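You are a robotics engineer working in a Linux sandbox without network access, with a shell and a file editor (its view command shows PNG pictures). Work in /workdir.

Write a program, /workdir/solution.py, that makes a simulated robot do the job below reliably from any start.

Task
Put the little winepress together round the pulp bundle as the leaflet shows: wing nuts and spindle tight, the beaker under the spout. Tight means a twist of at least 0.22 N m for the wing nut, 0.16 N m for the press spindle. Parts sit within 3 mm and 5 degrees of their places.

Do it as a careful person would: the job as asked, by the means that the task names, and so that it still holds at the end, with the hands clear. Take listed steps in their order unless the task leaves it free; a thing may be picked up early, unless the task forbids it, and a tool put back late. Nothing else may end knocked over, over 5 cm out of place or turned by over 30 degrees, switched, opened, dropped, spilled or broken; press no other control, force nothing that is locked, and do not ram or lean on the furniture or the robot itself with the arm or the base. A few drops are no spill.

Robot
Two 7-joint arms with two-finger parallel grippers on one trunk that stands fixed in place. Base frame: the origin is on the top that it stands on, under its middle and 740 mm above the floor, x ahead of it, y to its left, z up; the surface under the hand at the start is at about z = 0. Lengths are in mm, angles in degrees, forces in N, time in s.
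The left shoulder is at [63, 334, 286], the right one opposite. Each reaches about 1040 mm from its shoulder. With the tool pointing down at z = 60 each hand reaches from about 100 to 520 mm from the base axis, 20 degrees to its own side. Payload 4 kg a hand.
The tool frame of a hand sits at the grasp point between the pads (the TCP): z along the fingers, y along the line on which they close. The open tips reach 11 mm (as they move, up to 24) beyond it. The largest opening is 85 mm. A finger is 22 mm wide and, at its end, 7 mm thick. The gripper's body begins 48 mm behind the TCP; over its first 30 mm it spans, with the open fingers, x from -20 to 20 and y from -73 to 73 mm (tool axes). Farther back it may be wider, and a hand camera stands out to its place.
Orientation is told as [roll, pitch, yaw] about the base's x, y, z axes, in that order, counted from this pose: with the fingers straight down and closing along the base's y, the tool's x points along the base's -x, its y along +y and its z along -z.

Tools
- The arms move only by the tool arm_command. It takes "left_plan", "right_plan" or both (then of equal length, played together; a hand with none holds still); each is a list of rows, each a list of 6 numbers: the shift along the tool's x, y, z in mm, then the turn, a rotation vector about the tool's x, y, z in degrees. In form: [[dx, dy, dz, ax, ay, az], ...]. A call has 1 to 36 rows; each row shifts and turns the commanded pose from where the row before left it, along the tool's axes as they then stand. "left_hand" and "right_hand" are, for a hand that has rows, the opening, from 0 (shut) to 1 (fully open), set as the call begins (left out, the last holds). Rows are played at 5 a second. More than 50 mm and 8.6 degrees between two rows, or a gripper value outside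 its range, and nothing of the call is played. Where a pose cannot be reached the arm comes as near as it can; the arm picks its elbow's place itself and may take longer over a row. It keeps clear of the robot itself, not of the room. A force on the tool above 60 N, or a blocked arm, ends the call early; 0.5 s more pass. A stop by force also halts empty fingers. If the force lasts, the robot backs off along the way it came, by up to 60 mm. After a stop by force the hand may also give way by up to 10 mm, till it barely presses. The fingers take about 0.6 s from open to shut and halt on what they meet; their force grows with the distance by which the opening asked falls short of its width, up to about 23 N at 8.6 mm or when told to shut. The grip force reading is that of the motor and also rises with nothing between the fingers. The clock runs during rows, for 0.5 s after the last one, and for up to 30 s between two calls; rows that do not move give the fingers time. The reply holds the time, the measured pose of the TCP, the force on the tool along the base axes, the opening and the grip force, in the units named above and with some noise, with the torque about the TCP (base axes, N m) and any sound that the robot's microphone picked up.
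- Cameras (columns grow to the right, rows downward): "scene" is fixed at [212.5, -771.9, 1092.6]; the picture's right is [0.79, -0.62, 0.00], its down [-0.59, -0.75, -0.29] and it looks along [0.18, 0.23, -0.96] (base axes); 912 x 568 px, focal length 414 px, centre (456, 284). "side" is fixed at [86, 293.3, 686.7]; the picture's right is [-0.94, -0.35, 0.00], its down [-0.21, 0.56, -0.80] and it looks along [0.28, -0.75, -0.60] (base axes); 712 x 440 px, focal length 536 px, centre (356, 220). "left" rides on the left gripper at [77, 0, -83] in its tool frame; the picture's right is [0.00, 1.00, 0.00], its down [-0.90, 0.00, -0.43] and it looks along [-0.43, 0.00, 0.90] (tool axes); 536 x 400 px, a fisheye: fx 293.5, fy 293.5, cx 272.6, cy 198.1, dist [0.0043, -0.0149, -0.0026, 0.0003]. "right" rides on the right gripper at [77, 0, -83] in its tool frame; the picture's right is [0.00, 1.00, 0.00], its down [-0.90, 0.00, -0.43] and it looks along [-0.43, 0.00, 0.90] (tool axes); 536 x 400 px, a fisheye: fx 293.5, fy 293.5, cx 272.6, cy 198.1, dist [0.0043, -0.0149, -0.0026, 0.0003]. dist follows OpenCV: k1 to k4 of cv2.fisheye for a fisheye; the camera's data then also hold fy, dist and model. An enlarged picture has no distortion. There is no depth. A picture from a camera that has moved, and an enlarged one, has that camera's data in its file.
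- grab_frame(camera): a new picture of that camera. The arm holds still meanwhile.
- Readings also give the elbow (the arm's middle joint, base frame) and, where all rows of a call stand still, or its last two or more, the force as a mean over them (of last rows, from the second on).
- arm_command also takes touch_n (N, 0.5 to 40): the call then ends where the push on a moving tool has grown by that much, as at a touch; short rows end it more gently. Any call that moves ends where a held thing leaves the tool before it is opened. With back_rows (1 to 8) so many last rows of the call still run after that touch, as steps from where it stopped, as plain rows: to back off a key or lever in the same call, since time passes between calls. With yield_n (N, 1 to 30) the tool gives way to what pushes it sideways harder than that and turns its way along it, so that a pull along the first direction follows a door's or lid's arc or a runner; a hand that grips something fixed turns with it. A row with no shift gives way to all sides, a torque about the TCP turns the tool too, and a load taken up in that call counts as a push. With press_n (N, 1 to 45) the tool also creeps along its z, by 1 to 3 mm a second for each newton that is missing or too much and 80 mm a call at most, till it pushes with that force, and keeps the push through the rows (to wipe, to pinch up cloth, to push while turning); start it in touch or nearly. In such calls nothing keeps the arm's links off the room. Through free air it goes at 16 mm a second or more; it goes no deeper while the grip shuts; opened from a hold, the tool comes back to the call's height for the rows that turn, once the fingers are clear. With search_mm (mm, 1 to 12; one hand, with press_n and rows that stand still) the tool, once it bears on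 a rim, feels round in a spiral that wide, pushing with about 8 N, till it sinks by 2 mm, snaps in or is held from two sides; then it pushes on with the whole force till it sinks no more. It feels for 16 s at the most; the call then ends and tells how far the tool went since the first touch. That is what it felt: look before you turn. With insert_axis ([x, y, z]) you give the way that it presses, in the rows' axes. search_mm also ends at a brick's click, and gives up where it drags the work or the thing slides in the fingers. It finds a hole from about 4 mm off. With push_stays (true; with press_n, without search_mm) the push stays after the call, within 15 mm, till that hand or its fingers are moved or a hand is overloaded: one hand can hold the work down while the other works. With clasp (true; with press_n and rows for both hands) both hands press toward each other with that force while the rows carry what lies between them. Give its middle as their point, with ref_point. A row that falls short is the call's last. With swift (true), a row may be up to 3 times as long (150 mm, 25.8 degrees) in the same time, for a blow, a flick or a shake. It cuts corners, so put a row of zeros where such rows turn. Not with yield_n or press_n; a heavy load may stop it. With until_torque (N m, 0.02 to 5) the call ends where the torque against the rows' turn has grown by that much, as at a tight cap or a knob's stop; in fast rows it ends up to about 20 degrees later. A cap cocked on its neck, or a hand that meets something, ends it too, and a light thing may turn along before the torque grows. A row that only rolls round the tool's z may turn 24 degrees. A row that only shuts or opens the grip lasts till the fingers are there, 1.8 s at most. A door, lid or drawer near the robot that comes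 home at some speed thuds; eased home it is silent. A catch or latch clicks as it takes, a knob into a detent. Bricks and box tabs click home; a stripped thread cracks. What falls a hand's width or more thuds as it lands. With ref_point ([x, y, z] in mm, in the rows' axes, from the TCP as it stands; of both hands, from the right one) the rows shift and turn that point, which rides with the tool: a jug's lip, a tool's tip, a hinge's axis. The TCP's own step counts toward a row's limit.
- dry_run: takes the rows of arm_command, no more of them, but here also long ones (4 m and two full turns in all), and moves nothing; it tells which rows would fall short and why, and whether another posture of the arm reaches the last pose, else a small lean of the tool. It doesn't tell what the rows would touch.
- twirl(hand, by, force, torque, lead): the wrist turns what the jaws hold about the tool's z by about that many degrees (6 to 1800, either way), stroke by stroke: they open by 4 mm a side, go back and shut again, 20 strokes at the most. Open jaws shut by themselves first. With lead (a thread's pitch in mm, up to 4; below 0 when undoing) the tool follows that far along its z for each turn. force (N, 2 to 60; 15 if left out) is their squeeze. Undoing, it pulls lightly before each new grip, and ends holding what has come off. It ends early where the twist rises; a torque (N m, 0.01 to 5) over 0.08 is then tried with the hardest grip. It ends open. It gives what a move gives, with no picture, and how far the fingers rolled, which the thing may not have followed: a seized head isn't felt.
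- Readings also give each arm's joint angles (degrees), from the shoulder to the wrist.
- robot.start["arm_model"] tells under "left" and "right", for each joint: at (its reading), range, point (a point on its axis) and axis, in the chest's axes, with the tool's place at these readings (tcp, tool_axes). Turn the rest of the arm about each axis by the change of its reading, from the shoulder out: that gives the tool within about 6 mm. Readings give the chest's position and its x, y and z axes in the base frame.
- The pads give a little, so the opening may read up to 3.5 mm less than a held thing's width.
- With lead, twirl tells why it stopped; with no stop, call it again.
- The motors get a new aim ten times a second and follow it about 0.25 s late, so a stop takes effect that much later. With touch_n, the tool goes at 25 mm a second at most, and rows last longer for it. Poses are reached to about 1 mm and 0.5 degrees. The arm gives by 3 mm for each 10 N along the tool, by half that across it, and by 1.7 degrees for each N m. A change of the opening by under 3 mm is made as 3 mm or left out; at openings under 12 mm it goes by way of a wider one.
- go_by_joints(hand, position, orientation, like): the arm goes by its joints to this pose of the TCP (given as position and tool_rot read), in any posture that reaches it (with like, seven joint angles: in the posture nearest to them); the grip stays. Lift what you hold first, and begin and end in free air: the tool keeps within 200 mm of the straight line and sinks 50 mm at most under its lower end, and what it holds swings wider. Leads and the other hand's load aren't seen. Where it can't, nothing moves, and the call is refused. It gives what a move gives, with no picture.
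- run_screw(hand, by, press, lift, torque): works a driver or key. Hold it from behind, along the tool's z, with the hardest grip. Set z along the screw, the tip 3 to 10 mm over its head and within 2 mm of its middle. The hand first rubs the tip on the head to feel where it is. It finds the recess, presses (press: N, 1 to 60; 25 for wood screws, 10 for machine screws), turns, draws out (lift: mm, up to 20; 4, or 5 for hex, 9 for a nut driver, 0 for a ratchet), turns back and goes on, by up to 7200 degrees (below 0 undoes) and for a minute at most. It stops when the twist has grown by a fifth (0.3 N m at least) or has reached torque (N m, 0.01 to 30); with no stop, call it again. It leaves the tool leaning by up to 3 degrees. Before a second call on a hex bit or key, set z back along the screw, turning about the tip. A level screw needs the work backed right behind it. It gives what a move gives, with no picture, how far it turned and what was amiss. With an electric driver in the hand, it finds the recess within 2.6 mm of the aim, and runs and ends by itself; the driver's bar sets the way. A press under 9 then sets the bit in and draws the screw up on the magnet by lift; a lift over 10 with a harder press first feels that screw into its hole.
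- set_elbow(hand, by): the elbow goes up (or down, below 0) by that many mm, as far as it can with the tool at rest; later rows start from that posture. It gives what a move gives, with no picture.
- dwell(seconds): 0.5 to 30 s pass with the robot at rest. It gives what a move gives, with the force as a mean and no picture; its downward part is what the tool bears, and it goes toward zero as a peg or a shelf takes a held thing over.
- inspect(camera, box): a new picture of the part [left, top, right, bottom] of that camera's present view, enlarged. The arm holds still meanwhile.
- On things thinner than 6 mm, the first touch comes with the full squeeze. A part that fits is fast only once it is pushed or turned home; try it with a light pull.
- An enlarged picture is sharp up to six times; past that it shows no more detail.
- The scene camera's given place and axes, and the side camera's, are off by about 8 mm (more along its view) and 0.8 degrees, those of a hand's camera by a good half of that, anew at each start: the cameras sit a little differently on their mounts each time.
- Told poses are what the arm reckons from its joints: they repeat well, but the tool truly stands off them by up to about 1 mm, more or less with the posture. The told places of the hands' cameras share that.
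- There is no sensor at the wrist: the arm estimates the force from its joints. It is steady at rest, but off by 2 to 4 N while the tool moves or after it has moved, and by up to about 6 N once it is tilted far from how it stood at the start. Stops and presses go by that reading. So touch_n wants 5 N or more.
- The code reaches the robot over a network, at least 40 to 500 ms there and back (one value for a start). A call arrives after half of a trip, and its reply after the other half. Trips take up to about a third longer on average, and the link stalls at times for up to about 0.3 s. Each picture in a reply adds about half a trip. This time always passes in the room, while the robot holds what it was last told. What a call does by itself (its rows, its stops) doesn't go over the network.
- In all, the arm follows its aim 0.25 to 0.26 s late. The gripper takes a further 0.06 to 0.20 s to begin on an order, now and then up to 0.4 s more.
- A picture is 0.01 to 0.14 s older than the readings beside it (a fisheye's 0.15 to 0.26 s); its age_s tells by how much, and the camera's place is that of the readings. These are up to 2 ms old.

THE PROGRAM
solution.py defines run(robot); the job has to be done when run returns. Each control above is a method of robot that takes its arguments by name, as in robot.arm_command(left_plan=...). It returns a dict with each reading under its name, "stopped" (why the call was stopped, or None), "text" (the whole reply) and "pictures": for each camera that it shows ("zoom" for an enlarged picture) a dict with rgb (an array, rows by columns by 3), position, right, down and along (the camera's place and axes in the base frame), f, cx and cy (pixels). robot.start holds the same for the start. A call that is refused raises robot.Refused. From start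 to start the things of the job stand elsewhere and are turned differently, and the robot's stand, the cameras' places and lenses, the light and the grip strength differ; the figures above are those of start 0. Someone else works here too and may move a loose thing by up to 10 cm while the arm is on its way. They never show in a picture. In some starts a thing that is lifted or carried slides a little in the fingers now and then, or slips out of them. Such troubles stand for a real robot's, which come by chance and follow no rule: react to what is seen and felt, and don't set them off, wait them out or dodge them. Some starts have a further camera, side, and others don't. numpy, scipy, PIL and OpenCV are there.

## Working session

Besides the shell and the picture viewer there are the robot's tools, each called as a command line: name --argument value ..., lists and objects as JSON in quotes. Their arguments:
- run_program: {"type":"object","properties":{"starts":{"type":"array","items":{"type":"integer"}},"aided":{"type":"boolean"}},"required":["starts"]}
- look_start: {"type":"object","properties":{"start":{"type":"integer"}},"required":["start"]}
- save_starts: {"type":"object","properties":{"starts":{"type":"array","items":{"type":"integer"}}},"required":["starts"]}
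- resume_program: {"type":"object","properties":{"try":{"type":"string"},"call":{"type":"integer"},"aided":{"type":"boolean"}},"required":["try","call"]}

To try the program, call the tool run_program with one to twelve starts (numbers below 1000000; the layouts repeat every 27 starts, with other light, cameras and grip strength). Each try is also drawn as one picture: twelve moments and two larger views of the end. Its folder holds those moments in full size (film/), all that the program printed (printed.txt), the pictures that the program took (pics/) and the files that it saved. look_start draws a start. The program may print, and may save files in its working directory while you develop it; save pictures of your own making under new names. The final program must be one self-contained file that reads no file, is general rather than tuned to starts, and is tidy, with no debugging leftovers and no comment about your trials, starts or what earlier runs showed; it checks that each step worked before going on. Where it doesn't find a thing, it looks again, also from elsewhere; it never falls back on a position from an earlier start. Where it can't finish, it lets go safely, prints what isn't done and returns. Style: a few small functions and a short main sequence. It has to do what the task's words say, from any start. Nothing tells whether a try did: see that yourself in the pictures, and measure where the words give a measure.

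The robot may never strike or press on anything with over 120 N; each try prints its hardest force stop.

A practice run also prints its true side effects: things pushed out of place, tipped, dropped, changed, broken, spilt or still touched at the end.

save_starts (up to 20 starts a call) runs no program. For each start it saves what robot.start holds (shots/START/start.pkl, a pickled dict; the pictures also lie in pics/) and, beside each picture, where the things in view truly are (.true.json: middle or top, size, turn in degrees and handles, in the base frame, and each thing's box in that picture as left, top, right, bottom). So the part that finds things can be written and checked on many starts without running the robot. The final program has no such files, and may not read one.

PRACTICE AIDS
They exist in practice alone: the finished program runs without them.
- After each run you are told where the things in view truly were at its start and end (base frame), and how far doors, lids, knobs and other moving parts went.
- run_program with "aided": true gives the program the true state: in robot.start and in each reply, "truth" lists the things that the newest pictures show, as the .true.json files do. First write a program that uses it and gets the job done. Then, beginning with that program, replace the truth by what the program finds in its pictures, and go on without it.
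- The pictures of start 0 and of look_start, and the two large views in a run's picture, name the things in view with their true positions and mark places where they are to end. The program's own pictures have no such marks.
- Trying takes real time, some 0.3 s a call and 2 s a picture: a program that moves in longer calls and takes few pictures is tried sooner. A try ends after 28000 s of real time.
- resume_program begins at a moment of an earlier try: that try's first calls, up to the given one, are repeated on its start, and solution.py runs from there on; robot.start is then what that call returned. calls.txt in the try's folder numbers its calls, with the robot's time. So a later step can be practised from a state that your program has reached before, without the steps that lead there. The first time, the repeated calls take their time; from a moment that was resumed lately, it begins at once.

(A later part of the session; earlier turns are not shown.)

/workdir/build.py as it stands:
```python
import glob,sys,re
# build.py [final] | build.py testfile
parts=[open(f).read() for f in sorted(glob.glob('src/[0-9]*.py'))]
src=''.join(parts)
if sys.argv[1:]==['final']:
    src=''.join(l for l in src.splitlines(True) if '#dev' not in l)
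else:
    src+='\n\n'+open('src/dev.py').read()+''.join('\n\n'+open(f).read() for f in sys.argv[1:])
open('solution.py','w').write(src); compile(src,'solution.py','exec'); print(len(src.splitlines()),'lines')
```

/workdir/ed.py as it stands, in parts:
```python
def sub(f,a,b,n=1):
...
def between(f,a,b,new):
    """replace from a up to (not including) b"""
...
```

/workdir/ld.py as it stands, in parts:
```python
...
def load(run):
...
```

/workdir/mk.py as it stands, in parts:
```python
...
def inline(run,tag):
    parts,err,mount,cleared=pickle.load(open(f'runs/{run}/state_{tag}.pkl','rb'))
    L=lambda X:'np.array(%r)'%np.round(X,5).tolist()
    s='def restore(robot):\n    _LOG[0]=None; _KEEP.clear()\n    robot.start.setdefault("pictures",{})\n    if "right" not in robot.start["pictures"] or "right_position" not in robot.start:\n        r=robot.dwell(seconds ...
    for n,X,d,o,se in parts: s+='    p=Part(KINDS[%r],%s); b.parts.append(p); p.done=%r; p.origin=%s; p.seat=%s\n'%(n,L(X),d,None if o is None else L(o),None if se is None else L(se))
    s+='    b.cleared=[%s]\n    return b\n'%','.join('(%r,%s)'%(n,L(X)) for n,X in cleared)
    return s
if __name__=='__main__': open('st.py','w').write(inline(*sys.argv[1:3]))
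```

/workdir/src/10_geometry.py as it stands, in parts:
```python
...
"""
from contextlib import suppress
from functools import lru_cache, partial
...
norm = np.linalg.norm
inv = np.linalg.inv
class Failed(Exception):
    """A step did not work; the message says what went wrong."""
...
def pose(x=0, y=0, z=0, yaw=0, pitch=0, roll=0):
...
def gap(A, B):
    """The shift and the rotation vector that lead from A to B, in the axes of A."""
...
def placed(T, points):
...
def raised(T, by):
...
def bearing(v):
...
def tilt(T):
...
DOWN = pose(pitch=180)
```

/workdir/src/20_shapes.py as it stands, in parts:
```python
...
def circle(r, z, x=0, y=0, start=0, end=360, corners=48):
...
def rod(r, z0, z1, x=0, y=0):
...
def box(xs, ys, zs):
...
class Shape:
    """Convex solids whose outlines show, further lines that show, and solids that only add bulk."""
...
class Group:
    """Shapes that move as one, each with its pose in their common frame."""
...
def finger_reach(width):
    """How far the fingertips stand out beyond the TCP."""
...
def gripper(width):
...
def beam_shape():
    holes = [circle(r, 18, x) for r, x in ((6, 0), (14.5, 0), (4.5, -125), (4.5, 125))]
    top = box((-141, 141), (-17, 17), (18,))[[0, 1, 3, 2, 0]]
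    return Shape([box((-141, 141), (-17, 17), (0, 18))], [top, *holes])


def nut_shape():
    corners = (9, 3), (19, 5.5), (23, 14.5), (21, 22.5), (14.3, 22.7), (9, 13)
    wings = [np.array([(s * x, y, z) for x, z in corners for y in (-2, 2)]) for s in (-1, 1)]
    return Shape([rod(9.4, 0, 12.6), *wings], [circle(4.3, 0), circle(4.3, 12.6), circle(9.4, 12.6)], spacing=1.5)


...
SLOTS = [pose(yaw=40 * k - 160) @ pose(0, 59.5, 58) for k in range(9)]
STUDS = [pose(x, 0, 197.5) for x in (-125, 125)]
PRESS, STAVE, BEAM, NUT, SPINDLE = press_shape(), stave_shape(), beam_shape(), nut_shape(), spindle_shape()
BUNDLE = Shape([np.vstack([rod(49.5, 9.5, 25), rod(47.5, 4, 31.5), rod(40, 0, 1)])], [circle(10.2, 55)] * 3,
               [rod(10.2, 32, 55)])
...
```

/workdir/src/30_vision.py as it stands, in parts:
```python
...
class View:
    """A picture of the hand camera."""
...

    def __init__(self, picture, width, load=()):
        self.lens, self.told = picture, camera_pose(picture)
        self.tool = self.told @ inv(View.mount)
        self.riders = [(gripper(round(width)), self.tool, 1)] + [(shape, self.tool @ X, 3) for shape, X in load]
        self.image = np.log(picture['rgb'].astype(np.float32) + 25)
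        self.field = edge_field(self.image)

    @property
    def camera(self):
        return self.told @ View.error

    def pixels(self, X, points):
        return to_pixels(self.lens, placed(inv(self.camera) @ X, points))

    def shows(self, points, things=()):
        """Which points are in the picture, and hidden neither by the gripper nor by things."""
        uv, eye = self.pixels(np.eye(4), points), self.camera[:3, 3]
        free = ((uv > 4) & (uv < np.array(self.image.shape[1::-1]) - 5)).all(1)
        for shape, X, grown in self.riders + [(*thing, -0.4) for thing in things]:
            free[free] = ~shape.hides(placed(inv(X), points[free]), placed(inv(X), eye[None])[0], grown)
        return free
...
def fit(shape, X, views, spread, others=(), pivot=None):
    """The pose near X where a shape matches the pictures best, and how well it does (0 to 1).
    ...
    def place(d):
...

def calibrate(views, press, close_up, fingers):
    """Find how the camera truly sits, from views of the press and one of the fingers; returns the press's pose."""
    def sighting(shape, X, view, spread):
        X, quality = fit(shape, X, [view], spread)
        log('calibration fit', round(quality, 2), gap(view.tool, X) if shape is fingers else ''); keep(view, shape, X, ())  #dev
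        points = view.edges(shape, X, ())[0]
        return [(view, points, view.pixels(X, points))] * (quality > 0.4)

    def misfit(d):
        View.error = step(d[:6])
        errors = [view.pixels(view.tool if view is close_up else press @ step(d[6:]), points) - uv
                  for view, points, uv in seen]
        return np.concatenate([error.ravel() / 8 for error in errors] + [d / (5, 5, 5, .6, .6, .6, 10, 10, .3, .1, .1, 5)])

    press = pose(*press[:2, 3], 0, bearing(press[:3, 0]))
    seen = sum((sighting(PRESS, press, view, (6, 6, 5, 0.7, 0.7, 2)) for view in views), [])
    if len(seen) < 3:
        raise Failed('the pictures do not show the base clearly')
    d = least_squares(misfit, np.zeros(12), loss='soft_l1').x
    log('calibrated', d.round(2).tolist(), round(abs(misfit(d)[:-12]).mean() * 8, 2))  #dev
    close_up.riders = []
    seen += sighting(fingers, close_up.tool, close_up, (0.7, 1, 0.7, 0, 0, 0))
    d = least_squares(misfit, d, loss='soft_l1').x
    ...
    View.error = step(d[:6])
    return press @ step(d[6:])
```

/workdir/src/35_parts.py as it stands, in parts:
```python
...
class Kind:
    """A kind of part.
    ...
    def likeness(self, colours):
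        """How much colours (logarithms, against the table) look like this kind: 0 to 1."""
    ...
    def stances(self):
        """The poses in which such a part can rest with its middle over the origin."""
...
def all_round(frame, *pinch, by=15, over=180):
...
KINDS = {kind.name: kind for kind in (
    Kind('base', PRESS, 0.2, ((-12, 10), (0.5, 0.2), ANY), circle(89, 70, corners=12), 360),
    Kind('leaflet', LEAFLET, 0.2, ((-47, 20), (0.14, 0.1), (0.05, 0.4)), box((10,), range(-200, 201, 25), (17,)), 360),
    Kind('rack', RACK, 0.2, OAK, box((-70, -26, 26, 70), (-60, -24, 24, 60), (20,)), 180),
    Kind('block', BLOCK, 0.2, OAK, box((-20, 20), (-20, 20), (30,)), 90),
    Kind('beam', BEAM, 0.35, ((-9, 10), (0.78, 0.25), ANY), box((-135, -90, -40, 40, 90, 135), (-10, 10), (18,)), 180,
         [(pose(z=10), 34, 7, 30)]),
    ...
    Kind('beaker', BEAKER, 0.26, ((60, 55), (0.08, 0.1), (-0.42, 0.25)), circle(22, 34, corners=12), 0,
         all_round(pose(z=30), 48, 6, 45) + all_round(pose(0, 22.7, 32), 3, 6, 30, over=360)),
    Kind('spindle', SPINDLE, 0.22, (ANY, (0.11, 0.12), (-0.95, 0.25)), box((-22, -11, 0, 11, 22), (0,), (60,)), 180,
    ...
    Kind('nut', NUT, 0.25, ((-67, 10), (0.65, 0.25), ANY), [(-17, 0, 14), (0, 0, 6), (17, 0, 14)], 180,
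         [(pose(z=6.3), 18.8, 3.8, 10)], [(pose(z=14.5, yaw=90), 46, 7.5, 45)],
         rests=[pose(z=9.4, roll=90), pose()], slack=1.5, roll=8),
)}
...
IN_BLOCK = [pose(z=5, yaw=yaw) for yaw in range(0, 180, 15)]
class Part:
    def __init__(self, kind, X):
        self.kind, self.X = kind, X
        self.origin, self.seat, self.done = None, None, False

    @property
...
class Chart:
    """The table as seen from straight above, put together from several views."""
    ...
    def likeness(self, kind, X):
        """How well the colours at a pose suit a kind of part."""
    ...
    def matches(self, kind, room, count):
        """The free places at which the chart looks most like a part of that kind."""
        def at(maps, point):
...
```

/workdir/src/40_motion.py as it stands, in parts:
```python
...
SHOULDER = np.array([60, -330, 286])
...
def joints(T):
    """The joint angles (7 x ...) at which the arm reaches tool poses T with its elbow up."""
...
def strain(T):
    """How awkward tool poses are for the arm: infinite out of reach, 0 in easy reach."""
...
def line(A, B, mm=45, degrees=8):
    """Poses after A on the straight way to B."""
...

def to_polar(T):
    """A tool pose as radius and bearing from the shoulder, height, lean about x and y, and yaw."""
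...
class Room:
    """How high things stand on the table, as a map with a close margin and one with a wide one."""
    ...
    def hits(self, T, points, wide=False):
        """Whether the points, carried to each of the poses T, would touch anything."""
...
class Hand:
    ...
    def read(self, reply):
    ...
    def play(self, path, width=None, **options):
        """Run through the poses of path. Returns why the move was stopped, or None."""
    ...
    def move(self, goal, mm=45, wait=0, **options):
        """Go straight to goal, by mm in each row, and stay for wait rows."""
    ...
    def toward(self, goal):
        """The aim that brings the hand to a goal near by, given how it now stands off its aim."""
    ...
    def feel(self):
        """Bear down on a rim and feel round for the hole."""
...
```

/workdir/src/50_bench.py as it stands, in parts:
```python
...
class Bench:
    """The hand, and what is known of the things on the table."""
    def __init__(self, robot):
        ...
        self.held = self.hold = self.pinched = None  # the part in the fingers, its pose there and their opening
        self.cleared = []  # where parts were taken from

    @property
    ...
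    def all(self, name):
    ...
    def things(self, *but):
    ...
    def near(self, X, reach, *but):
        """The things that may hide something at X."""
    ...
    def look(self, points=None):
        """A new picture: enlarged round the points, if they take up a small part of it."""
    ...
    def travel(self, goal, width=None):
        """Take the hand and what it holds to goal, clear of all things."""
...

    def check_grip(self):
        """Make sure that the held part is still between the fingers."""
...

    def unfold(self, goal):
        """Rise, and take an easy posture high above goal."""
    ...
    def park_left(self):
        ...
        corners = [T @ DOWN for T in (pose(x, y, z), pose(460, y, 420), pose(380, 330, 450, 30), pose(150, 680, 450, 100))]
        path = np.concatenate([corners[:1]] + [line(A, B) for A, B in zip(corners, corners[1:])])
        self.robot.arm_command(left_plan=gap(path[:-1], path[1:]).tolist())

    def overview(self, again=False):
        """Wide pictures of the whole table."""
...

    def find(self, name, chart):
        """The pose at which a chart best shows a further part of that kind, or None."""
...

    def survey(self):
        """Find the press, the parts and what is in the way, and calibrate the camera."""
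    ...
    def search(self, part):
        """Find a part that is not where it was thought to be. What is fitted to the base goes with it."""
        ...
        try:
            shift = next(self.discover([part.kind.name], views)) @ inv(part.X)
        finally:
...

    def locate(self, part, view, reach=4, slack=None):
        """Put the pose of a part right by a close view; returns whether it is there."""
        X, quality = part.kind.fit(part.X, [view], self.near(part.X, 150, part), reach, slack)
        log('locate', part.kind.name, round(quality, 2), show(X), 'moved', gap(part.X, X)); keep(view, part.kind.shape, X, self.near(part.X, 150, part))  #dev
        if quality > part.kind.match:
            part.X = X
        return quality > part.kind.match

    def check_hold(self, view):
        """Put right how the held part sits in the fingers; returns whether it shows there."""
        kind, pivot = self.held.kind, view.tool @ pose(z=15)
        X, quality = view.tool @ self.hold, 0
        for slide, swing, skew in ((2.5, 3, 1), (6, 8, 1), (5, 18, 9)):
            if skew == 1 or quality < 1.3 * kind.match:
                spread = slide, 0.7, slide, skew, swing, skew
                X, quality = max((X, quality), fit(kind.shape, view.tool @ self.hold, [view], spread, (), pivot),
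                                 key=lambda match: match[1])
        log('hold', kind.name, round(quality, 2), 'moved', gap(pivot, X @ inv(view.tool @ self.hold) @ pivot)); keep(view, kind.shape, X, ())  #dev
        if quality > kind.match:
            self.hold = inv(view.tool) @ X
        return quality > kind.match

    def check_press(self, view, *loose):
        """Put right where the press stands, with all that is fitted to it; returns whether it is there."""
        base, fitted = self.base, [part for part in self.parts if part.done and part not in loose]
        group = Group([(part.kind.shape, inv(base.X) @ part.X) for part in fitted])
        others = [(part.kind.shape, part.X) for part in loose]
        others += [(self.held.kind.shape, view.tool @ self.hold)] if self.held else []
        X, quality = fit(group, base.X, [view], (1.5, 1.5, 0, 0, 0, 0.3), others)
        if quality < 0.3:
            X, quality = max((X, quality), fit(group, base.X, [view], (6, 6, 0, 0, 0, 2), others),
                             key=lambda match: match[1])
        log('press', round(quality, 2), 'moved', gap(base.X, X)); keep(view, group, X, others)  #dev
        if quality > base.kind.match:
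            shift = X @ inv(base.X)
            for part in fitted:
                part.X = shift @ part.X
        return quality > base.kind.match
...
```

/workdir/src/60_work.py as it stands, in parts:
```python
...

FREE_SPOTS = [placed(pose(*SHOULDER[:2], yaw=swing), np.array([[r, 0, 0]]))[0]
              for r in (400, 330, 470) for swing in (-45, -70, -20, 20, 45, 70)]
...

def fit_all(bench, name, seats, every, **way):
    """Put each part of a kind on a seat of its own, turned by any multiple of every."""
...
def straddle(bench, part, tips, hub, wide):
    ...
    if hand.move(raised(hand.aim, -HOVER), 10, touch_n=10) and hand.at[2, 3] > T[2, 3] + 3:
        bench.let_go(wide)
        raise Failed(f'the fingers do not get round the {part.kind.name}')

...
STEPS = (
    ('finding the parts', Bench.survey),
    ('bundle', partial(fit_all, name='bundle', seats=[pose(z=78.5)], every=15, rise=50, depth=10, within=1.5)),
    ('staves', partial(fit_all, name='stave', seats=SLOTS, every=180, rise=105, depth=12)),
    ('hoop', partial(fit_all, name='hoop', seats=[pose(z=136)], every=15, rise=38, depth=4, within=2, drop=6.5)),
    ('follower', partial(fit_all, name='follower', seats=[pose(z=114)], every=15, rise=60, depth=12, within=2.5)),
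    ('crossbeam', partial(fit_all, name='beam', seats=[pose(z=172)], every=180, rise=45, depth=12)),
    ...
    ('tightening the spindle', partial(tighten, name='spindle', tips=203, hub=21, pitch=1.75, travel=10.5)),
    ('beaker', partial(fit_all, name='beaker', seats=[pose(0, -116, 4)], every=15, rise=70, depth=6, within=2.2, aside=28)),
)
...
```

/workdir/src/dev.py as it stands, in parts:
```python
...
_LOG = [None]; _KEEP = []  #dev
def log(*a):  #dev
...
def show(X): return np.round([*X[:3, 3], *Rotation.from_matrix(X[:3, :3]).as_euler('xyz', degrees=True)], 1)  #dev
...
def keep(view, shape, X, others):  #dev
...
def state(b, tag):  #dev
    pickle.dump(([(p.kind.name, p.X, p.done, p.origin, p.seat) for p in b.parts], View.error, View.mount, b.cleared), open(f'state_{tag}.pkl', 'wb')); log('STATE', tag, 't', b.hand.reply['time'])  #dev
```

```bash
cd /workdir && cp -r src src_026 && cat ed.py && python3 - <<'E'
from ed import *
sub('20','''    holes = [circle(r, 18, x) for r, x in ((6, 0), (14.5, 0), (4.5, -125), (4.5, 125))]
    top = box((-141, 141), (-17, 17), (18,))[[0, 1, 3, 2, 0]]
    return Shape([box((-141, 141), (-17, 17), (0, 18))], [top, *holes])''',
'''    holes = [circle(r, 18, x) for r, x in ((6, 0), (14.5, 0), (4.5, -125), (4.5, 125))]
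    corners = box((-141, 141), (-16.8, 16.8), (0, 18))
    return Shape([corners], [corners[[1, 3, 7, 5, 1]]] + holes * 5)  # only the holes show a shift along it''')
sub('20','''    corners = (9, 3), (19, 5.5), (23, 14.5), (21, 22.5), (14.3, 22.7), (9, 13)
    wings = [np.array([(s * x, y, z) for x, z in corners for y in (-2, 2)]) for s in (-1, 1)]
    return Shape([rod(9.4, 0, 12.6), *wings], [circle(4.3, 0), circle(4.3, 12.6), circle(9.4, 12.6)], spacing=1.5)''',
'''    corners = (9, 3), (18.8, 5.5), (22.8, 14.5), (20.8, 22.5), (14.2, 22.7), (9, 13)
    wings = [np.array([(s * x, y, z) for x, z in corners for y in (-2.3, 2.3)]) for s in (-1, 1)]
    return Shape([rod(9.55, 0, 13), *wings], [circle(4.3, 0), circle(4.3, 13), circle(9.55, 13)], spacing=1.5)''')
sub('20','''STUDS = [pose(x, 0, 197.5) for x in (-125, 125)]
''','''STUDS = [pose(x, 0, 197.5) for x in (-125, 125)]
UNDER_SPOUT = pose(0, -116, 4)
''')
sub('30','''def calibrate(views''','''def narrowest(fits, good):
    """Of ever wider fits the first that is good; a wider one counts only if it matches clearly better."""
    best = next(fits)
    while best[1] < good and (wider := next(fits, None)):
        best = wider if wider[1] > 1.2 * best[1] else best
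    return best


def calibrate(views''')
sub('35',"Kind('beam', BEAM, 0.35,","Kind('beam', BEAM, 0.38,")
sub('35',"all_round(pose(0, 22.7, 32), 3, 6, 30, over=360)","all_round(pose(0, 22.7, 32), 6.5, 6, 30, over=360)")
sub('35','''[(pose(z=6.3), 18.8, 3.8, 10)], [(pose(z=14.5, yaw=90), 46, 7.5, 45)],
         rests=[pose(z=9.4, roll=90), pose()], slack=1.5, roll=8),''','''[(pose(z=6.5), 18.8, 4, 10)], [(pose(z=15.5, yaw=90), 46, 9.3, 45)],
         rests=[pose(z=9.5, roll=90), pose()], slack=1, roll=8),''')
sub('35','''        self.origin, self.seat, self.done = None, None, False
''','''        self.seat, self.done = None, False
        self.homes, self.grips = [], []  # where on the table it was taken from; the tool poses that failed on it
''')
sub('35','''    @property
    def skin(self):''','''    @property
    def centre(self):
        return self.kind.centre(self.X)

    @property
    def skin(self):''')
sub('40','''def to_polar(T):''','''def through(corners, mm):
    return np.concatenate([line(A, B, mm) for A, B in zip(corners, corners[1:])])


def way_out(T, aside, first, rise):
    """The corners of a way from T: up by first, to the side by the shift aside, and on up to rise."""
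    return [T, raised(T, first), aside @ raised(T, first), aside @ raised(T, rise)]


def to_polar(T):''')
sub('50','''        self.cleared = []  # where parts were taken from
''','')
sub('50','''        path = np.concatenate([corners[:1]] + [line(A, B) for A, B in zip(corners, corners[1:])])
''','''        path = np.concatenate([corners[:1], through(corners, 45)])
''')
between('50','    def check_grip(self):','    def unfold(','''    def aside(self, X):
        """The shift that takes a part at X out from under the spout; none if it is not there."""
        under = norm((self.base.X @ UNDER_SPOUT - X)[:3, 3]) < 30
        return pose(*-28 * under * self.base.X[:3, 1])

    def check_grip(self):
        """Make sure that the held part is still between the fingers."""
        if self.hand.width < self.pinched * 0.4:
            part, self.held = self.held, None
            part.X = self.hand.at @ self.hold
            self.search(part)
            raise Failed(f'the {part.kind.name} has slipped out')

    def let_go(self, part, width):
        """Open the fingers to that width and draw them back from a part."""
        if self.held:
            part.X, self.held = self.hand.at @ self.hold, None
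        self.hand.grip(width)
        self.hand.play(through(way_out(self.hand.aim, self.aside(part.X), 15, HOVER), 20))

''')
between('50','    def find(self','    def survey(','''    def find(self, name, chart, last=None):
        """The pose at which a chart best shows a further part of that kind, or None; it was last seen at last."""
        kind, found = KINDS[name], [(0.06, None)]
        guesses = chart.matches(kind, Room(self.things()), 4)
        if name == 'spindle':
            guesses += [block.X @ place for block in self.all('block') for place in IN_BLOCK]
        for X in guesses:
            others, points = self.near(X, 150), placed(X, kind.shape.skin[::5])
            views = sorted(chart.views, key=lambda view: norm(view.camera[:3, 3] - X[:3, 3]) / 500
                           - view.shows(points, others).mean())
            if name == 'base':
                X, quality = fit(PRESS, X, views[:1], (6, 6, 5, 0.7, 0.7, 3))
            else:
                X, quality = kind.fit(X, views[:3], others, 3)
            if all(norm(part.centre - kind.centre(X)) > 18 for part in self.all(name)):
                away = 0 if last is None else norm((X - last)[:2, 3])
                found.append((quality * chart.likeness(kind, X) / (1 + (away / 400) ** 2), X))
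                log('  candidate', name, show(X), round(quality, 2), round(found[-1][0], 2))  #dev
        self.found = found  #dev
        return max(found, key=lambda match: match[0])[1]

    def discover(self, names, views, last=None):
        """Find a further part of each of those kinds; what the views do not show is looked for from elsewhere."""
        chart = Chart(views, self.things())
        for name in names:
            X = self.find(name, chart, last)
            if X is None:
                X = self.find(name, Chart(self.overview(again=True), self.things()), last)
            if X is None:
                raise Failed(f'the {name} is not to be seen')
            log('found', name, show(X))  #dev
            yield X

''')
sub('50',"self.discover([part.kind.name], views))","self.discover([part.kind.name], views, part.X))")
between('50','    def locate(self','    def calibrate(','''    def locate(self, part, view, reach=4, slack=None):
        """Put the pose of a part right by a close view; returns whether it is there."""
        kind, others = part.kind, self.near(part.X, 150, part)
        fits = (kind.fit(part.X, [view], others, *doubt) for doubt in ((reach, slack), (9, 2), (4, 10)))
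        X, quality = narrowest(fits, 1.3 * kind.match)
        log('locate', part.kind.name, round(quality, 2), show(X), 'moved', gap(part.X, X)); keep(view, part.kind.shape, X, self.near(part.X, 150, part))  #dev
        if quality > kind.match:
            part.X = X
        return quality > kind.match

    def check_hold(self, view):
        """Put right how the held part sits in the fingers; returns whether it shows there."""
        kind, pivot = self.held.kind, view.tool @ pose(z=15)
        fits = (fit(kind.shape, view.tool @ self.hold, [view], (slide, 0.7, slide, skew, swing, skew), (), pivot)
                for slide, swing, skew in ((2.5, 3, 1), (6, 8, 1), (5, 18, 9)))
        X, quality = narrowest(fits, 1.5 * kind.match)
        log('hold', kind.name, round(quality, 2), 'moved', gap(pivot, X @ inv(view.tool @ self.hold) @ pivot)); keep(view, kind.shape, X, ())  #dev
        if quality > kind.match:
            self.hold = inv(view.tool) @ X
        return quality > kind.match

    def check_press(self, view, *loose):
        """Put right where the press stands, with all that is fitted to it; returns whether it is there."""
        base, fitted = self.base, [part for part in self.parts if part.done and part not in loose]
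        group = Group([(part.kind.shape, inv(base.X) @ part.X) for part in fitted])
        others = [(part.kind.shape, part.X) for part in loose]
        others += [(self.held.kind.shape, view.tool @ self.hold)] if self.held else []
        fits = (fit(group, base.X, [view], (far, far, 0, 0, 0, turn), others) for far, turn in ((1.5, 0.3), (6, 2)))
        X, quality = narrowest(fits, 1.6 * base.kind.match)
        log('press', round(quality, 2), 'moved', gap(base.X, X)); keep(view, group, X, others)  #dev
        if quality > base.kind.match:
            shift = X @ inv(base.X)
            for part in fitted:
                part.X = shift @ part.X
        return quality > base.kind.match

''')
E
cat > src/55_grips.py <<'E'


# ---------------------------------------------------------------- choosing grips

CLEARANCE = 13  # by so much the fingers open wider than a part, to take it and to let it go
HOVER = 55  # the hand looks at a part from this far above its grip
FREE_SPOTS = [placed(pose(*SHOULDER[:2], yaw=swing), np.array([[r, 0, 0]]))[0]
              for r in (400, 330, 470) for swing in (-45, -70, -20, 20, 45, 70)]

Grip = namedtuple('Grip', 'cost T width job seat')  # a tool pose, and the seat of the job that it is good for


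class Job:
    """The poses in which a part may end; it is lowered into them from rise above.

    They ride with the press unless they are on_table. The part may be let go from drop above them,
    or where it stops within depth of them, and has to sit no more than within to their side.
    """

    def __init__(self, seats, rise, depth, within=3, drop=0, on_table=False):
        self.seats, self.rise, self.depth, self.within = np.array(seats), rise, depth, within
        self.drop, self.on_table = drop, on_table

    def frame(self, bench):
        return np.eye(4) if self.on_table else bench.base.X


def spun(X, by):
    return np.array([X @ pose(yaw=yaw) for yaw in range(0, 360, by)])


def grips(kind, pinches, X):
    """The tool poses from which a part at X can be pinched, each with the width to expect."""
    slender = np.ptp(kind.shape.skin, axis=0).argmax() == 2
    for frame, width, depth, most in pinches:
        C = X @ frame
        for side, lean in product((1, -1) if abs(C[2, 1]) < 0.45 else (), range(-most, most + 1, 5)):
            level = pose(*C[:3, 3], bearing(side * C[:3, 1]) - 90)
            sin, cos = abs(np.sin(np.radians(lean))), np.cos(np.radians(lean))
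            x = min(0.15 * abs(lean), 11 - depth * sin)  # towards the lower corner of the leaning pad
            z = finger_reach(width) - (depth - (11 - x) * sin) / cos
            T = level @ pose(pitch=lean) @ DOWN @ pose(x * np.sign(lean), 0, -z)
            sight = (C - T @ View.mount)[:3, 3]
            if not slender or abs(sight @ X[:3, 2]) < 0.95 * norm(sight):  # seen end on, its tilt would not show
                yield T, width


def effort(T, room, width, aside, rise):
    """How awkward it is to work at tool poses T and to get away from them; infinite where it can't be done."""
    cost = strain(T) + 0.5 * strain(aside @ raised(T, rise)) + ((180 - tilt(T)) / 45) ** 2
    cost[tilt(T) < 112] = np.inf
    points, fine = np.vstack([gripper(round(w)).skin for w in (width, width + CLEARANCE)]), np.isfinite(cost)
    tips, body, T = points[points[:, 2] > -12], points[points[:, 2] <= -12], T[fine]
    barred = (room.hits(raised(T, 8), tips) | room.hits(raised(T, -3), body) | room.hits(raised(T, 25), body)
              | room.hits(aside @ raised(T, HOVER - 3), gripper(85).skin))
    cost[fine] += np.where(barred, np.inf, room.hits(T, body[body[:, 2] < -45], wide=True))
    return cost


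def easiest_seat(bench, job, hold, width, room):
    """The cost of the easiest seat of a job for a part that is held like that, and that seat."""
    goals = raised(job.frame(bench) @ job.seats, job.drop)
    costs = effort(goals @ inv(hold), room, width, bench.aside(goals[0]), job.rise)
    costs += abs(joints(goals @ inv(hold))[6]) / 300
    return costs.min(), job.seats[costs.argmin()]


def best_grip(bench, part, X, job, room):
    """The easiest grip that takes a part from X to a seat of the job; grips that have failed count as harder."""
    kind, best = part.kind, Grip(np.inf, None, None, job, None)
    options = list(grips(kind, kind.pinches + kind.weak * job.on_table, X))
    for width in dict.fromkeys(width for _, width in options):
        T = np.array([T for T, w in options if w == width])
        cost = effort(T, room, width, bench.aside(X), HOVER) + norm(gap(bench.hand.aim, T)[:, 3:], axis=1) / 300
        cost += sum(norm(gap(failed, T)[:, 3:], axis=1) < 12 for failed in part.grips)
        for i in np.argsort(cost):
            if cost[i] < best.cost:
                more, seat = easiest_seat(bench, job, inv(T[i]) @ X, width, room)
                best = min(best, Grip(cost[i] + more, T[i], width, job, seat), key=lambda grip: grip.cost)
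        if best.cost < np.inf:
            break
    return best


def stops(bench, part, room):
    """Where a part can be set down to be gripped anew: first upright, then as it rests by itself."""
    def homes(*names):
        return [X for name in names for other in bench.all(name) for X in other.homes]

    def on_table(rest):
        spots = [part.centre] + [X[:3, 3] for X in homes('hoop', 'follower', 'beam')] + FREE_SPOTS
        poses = [pose(*spot[:2], 0, yaw) @ rest for spot in spots for yaw in range(0, 360, 30)]
        return Job([X for X in poses if not room.hits(raised(X, 16), skin, wide=True)][:48], 25, 8, on_table=True)

    skin = part.kind.shape.skin
    if part.kind.name == 'stave':
        pockets = [X for home in homes('stave') for X in spun(home, 180) if tilt(X) < 10]
        upright = Job([X for X in pockets if not room.hits(raised(X, 35), skin)], 35, 10, on_table=True)
    elif part.kind.name == 'spindle':
        upright = Job(spun(bench.all('block')[0].X @ IN_BLOCK[0], 30), 45, 14, on_table=True)
    else:
        upright = on_table(pose())
    return [stop for stop in (upright, on_table(next(part.kind.stances()))) if len(stop.seats)]


def plan(bench, part, job):
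    """The grip for the job itself, or else for a stop at which to grip anew; None if there is neither."""
    room = Room(bench.things(part))
    grip = best_grip(bench, part, part.X, job, room)
    for stop in stops(bench, part, room) if grip.T is None else ():
        costs = np.array([best_grip(bench, part, X, job, room).cost for X in stop.seats])
        if np.isfinite(costs).any():
            stop.seats = stop.seats[costs < costs.min() + 0.7]
            grip = best_grip(bench, part, part.X, stop, room)
        if grip.T is not None:
            break
    log('grip', part.kind.name, 'direct' if grip.job is job else 'stop', round(grip.cost, 2), None if grip.T is None else show(grip.T @ DOWN), grip.width)  #dev
    return None if grip.T is None else grip
E
python3 - <<'E'
from ed import *
sub('10','from contextlib import suppress','from collections import namedtuple\nfrom contextlib import suppress')
between('60','FREE_SPOTS = ','def fit_all(','''def approach(bench, part, job):
    """Hover over a part until two looks agree on its place. Returns the grip for it."""
    hand, kind, grip, looks = bench.hand, part.kind, None, 0
    for _ in range(8):
        if not looks:
            grip = plan(bench, part, job)
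            if grip is None:
                bench.search(part)
                raise Failed(f'the {kind.name} lies where it cannot be gripped')
            part.grips.append(grip.T)
            bench.travel(bench.aside(part.X) @ raised(grip.T, HOVER), 85)
        before, seen = part.centre, bench.locate(part, bench.look(part.skin))
        shift = norm(part.centre[:2] - before[:2])
        looks = looks + 1 if seen and shift < 10 else 0
        if not seen:
            bench.search(part)
        if looks:
            poses = [T for T, width in grips(kind, kind.pinches + kind.weak, part.X) if width == grip.width]
            grip = grip._replace(T=min(poses, key=lambda T: norm(gap(grip.T, T)), default=grip.T))
            hand.move(hand.toward(bench.aside(part.X) @ raised(grip.T, HOVER)), wait=2)
        if looks > 1 and shift < 2.5:
            return grip
    raise Failed(f'the {kind.name} does not show clearly')


def pick(bench, part, grip):
    """From its hover, take hold of a part, lift it, and see that it has come along as it should."""
    hand, aside = bench.hand, bench.aside(part.X)
    hand.grip(grip.width + CLEARANCE)
    hand.play(through(way_out(inv(aside) @ raised(hand.aim, -HOVER), aside, 15, HOVER)[::-1], 10), touch_n=10)
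    if hand.at[2, 3] > grip.T[2, 3] + 5 or abs(hand.grip(0) - grip.width) > 4:
        bench.let_go(part, grip.width + CLEARANCE)
        raise Failed(f'the fingers missed the {part.kind.name}')
    bench.held, bench.hold, bench.pinched = part, inv(hand.at) @ part.X, hand.width
    part.homes += [part.X] * (part.X[2, 3] < 20)
    slowly = through(way_out(hand.aim, aside, 4, 20), 5)
    hand.play([*slowly, *line(slowly[-1], raised(slowly[-1], max(30, np.ptp(part.skin[:, 2]) - 8)), 20)])
    bench.check_grip()
    if not bench.check_hold(bench.look(placed(hand.at @ bench.hold, part.kind.shape.skin))):
        raise Failed(f'the {part.kind.name} is not held as it should be')


def lower(hand, end, job, aside):
    """Bring the hand down to end, feeling for the way in if need be. Returns whether it has got there."""
    T = hand.toward(end)
    corners = way_out(T, aside, 4, job.rise)[:0:-1]
    hand.move(corners[0], wait=1)
    hand.play(through([*corners, raised(T, -5 - job.drop)], 10), touch_n=8)
    log('put', 'short by', gap(end, hand.at), round(hand.at[2, 3] - end[2, 3], 1))  #dev
    if hand.at[2, 3] > end[2, 3] + job.depth and not aside[:2, 3].any():
        hand.feel()
        log('put', 'short by', gap(end, hand.at), round(hand.at[2, 3] - end[2, 3], 1))  #dev
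    if hand.at[2, 3] < end[2, 3] + job.depth and norm((hand.at - end)[:2, 3]) < 8:
        return True
    hand.play(through([hand.aim, aside @ raised(T, hand.aim[2, 3] - T[2, 3] + 2), corners[0]], 15))
    return False


def put(bench, job, seat):
    """Lower the held part onto a seat of a job and let go."""
    def goal():
        return job.frame(bench) @ seat

    hand, part, skin, aside = bench.hand, bench.held, bench.held.kind.shape.skin, bench.aside(goal())
    bench.travel(aside @ raised(goal(), job.drop + job.rise) @ inv(bench.hold))
    for _ in range(2):
        bench.check_grip()
        view = bench.look(np.vstack([placed(hand.at @ bench.hold, skin), placed(goal(), skin)]))
        if not (bench.check_hold(view) or job.on_table):
            raise Failed(f'the {part.kind.name} has slid in the fingers')
        if not (job.on_table or bench.check_press(view) or bench.check_press(bench.look())):
            bench.search(bench.base)
            raise Failed('the press does not show where it stood')
        if lower(hand, raised(goal(), job.drop) @ inv(bench.hold), job, aside):
            bench.let_go(part, bench.pinched + CLEARANCE)
            part.X = goal()
            return
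    raise Failed(f'the {part.kind.name} does not go into its place')


def set_aside(bench):
    """Put the held part down, back where it came from if that can be done."""
    hand, part = bench.hand, bench.held
    room = Room(bench.things(part))
    for stop in (Job(part.homes[-1:], 35, 10, on_table=True), *stops(bench, part, room)):
        with suppress(Failed):
            if bench.held:
                bench.check_grip()
                cost, seat = easiest_seat(bench, stop, bench.hold, bench.pinched, room)
                if cost < np.inf:
                    put(bench, stop, seat)
    if bench.held:
        hand.move(raised(hand.aim, 20 - hand.aim[2, 3]), 20, touch_n=6)
        bench.let_go(part, bench.pinched + CLEARANCE)


def sits(bench, part, seat, within, reach=2):
    """Whether a part is seen upright on its seat on the press, no more than within to the side."""
    bench.hand.grip(85)
    view = bench.look(np.vstack([part.skin, placed(bench.base.X, circle(70, 70))]))
    if not bench.locate(part, view, reach, 1.5):
        return False
    bench.check_press(view, part)
    shift = part.centre - part.kind.centre(bench.base.X @ seat)
    log('offset', part.kind.name, shift, round(tilt(part.X), 1))  #dev
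    return norm(shift[:2]) < within and abs(shift[2]) < 4 and tilt(part.X) < 5


def install(bench, part, job):
    """Bring a part to one of the seats of a job and see that it sits there."""
    trouble, within = Failed(f'the {part.kind.name} cannot be brought upright'), job.within
    for _ in range(10):
        try:
            grip = approach(bench, part, job)
            pick(bench, part, grip)
            put(bench, grip.job, grip.seat)
            if grip.job is job:
                if sits(bench, part, grip.seat, within):
                    part.done, part.seat = True, grip.seat
                    return
                within = min(3, within + 0.5)
                raise Failed(f'the {part.kind.name} sits badly')
            part.grips.clear()
        except Failed as error:
            log('TROUBLE', error)  #dev
            trouble = error
            if bench.held:
                set_aside(bench)
    raise trouble


''')
sub('60',"        bench.let_go(wide)\n        raise","        bench.let_go(part, wide)\n        raise")
sub('60',"            bench.let_go(wide)\n            if sits","            bench.let_go(part, wide)\n            if sits")
sub('60',"seats=[pose(0, -116, 4)], every=15, rise=70, depth=6, within=2.2, aside=28)","seats=[UNDER_SPOUT], every=15, rise=70, depth=6, within=2.5)")
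sub('60',"rise=60, depth=12, within=2.5)","rise=60, depth=12, within=2)")
import re
s=open('src/dev.py').read().replace('p.origin, p.seat','p.homes, p.seat').replace('View.mount, b.cleared','View.mount, []'); open('src/dev.py','w').write(s)
s=open('mk.py').read().replace("p.origin=%s; p.seat=%s\\n'%(n,L(X),d,None if o is None else L(o),","p.homes=[%s]; p.seat=%s\\n'%(n,L(X),d,','.join(map(L,[] if o is None else o if isinstance(o,list) else [o])),").replace("""    s+='    b.cleared=[%s]\\n    return b\\n'%','.join('(%r,%s)'%(n,L(X)) for n,X in cleared)""","    s+='    return b\\n'"); open('mk.py','w').write(s)
E
python3 build.py; python3 --version; head -8 src/60_work.py
```

```text
def sub(f,a,b,n=1):
    f=[g for g in __import__('glob').glob('/workdir/src/*.py') if g.split('/')[-1].startswith(f)][0]
    s=open(f).read(); assert s.count(a)>=1,(f,a); assert n==0 or s.count(a)==n,(f,a,s.count(a)); open(f,'w').write(s.replace(a,b))
def between(f,a,b,new):
    """replace from a up to (not including) b"""
    f=[g for g in __import__('glob').glob('/workdir/src/*.py') if g.split('/')[-1].startswith(f)][0]
    s=open(f).read(); i=s.index(a); j=s.index(b,i+1) if b else len(s); open(f,'w').write(s[:i]+new+s[j:])
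1369 lines
Python 3.13.15


# ---------------------------------------------------------------- picking and placing

def approach(bench, part, job):
    """Hover over a part until two looks agree on its place. Returns the grip for it."""
    hand, kind, grip, looks = bench.hand, part.kind, None, 0
    for _ in range(8):
```

```bash
cd /workdir && python3 - <<'E'
from ed import *
sub('55','''    barred = (room.hits(raised(T, 8), tips) | room.hits(raised(T, -3), body) | room.hits(raised(T, 25), body)
              | room.hits(aside @ raised(T, HOVER - 3), gripper(85).skin))''','''    barred = (room.hits(raised(T, 8), tips) | room.hits(raised(T, -3), body)
              | room.hits(aside @ raised(T, HOVER - 3), gripper(85).skin))''')
sub('55','''        return Job([X for X in poses if not room.hits(raised(X, 16), skin, wide=True)][:48], 25, 8, on_table=True)''',
'''        free = [X for X in poses if not room.hits(raised(X, 16), skin, wide=True)]
        return Job(free[:48], 25, 8, drop=2, on_table=True)''')
sub('55','part.grips','part.tried'); sub('60','part.grips','part.tried',0)
sub('35','self.homes, self.grips = [], []  # where on the table it was taken from; the tool poses that failed on it','self.homes, self.tried = [], []  # where on the table it was taken from; the grips that were tried on it')
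sub('55','grips that have failed count as harder','grips tried before count as harder')
E
cat > t5.py <<'E'
exec(open('dv.py').read())
import sys,types
_LOG[0]=open('/dev/null','w')
def mock(run,tag):
    st=pickle.load(open(f'runs/{run}/state_{tag}.pkl','rb')); View.error,View.mount=st[1],st[2]
    b=Bench.__new__(Bench); b.parts=[]; b.held=None; b.hand=types.SimpleNamespace(aim=pose(350,-450,300,90)@DOWN)
    for n,X,d,o,s in st[0]:
        p=Part(KINDS[n],X); p.done=d; p.homes=[] if o is None else o if isinstance(o,list) else [o]; b.parts.append(p)
    return b
def jobof(i):
    k=dict(STEPS[i][1].keywords); n,seats,every=k.pop('name'),k.pop('seats'),k.pop('every')
    return n,Job(np.concatenate([spun(s,every) for s in seats]),**k)
if __name__=='__main__':
  for d in sorted(glob.glob('runs/026_start*')):
    run=d[5:]; out=[]
    for i,tag in ((6,'beam0'),(8,'tightnut1'),(10,'tightspindle0')):
        if not os.path.exists(f'{d}/state_{tag}.pkl'): continue
        b=mock(run,tag); n,job=jobof(i)
        for p in b.all(n):
            t=time.time(); g=plan(b,p,job)
            if g is None: out.append(f'{n}:NONE'); continue
            end=g.job.frame(b)@g.seat@inv(p.X)@g.T
            s=f'{n}:{"D" if g.job is job else "S%.0f"%tilt(g.seat)} {g.cost:.1f} l{180-tilt(g.T):.0f}/{180-tilt(end):.0f} {time.time()-t:.0f}s'
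            if n=='beaker':
                p.X=b.base.X@g.seat@pose(2,2); g2=plan(b,p,job); s+=f' w{g.width} re:'+('None' if g2 is None else f'{g2.cost:.1f}')
            out.append(s)
    print(run[-2:],' | '.join(out))
E
python3 t5.py
```

```text
Still running in the background as job /tmp/bash_jobs.1000/dccfa4dd1387 (pid 6388).
```

```bash
cat /tmp/bash_jobs.1000/dccfa4dd1387/stdout; cat /tmp/bash_jobs.1000/dccfa4dd1387/stderr; ls /tmp/bash_jobs.1000/dccfa4dd1387/; ps aux | grep python | head
```

```text
pid
stderr
stdout
waiter
agent     6419  0.0  0.0   4320  2692 ?        S    20:11   0:00 grep python
```

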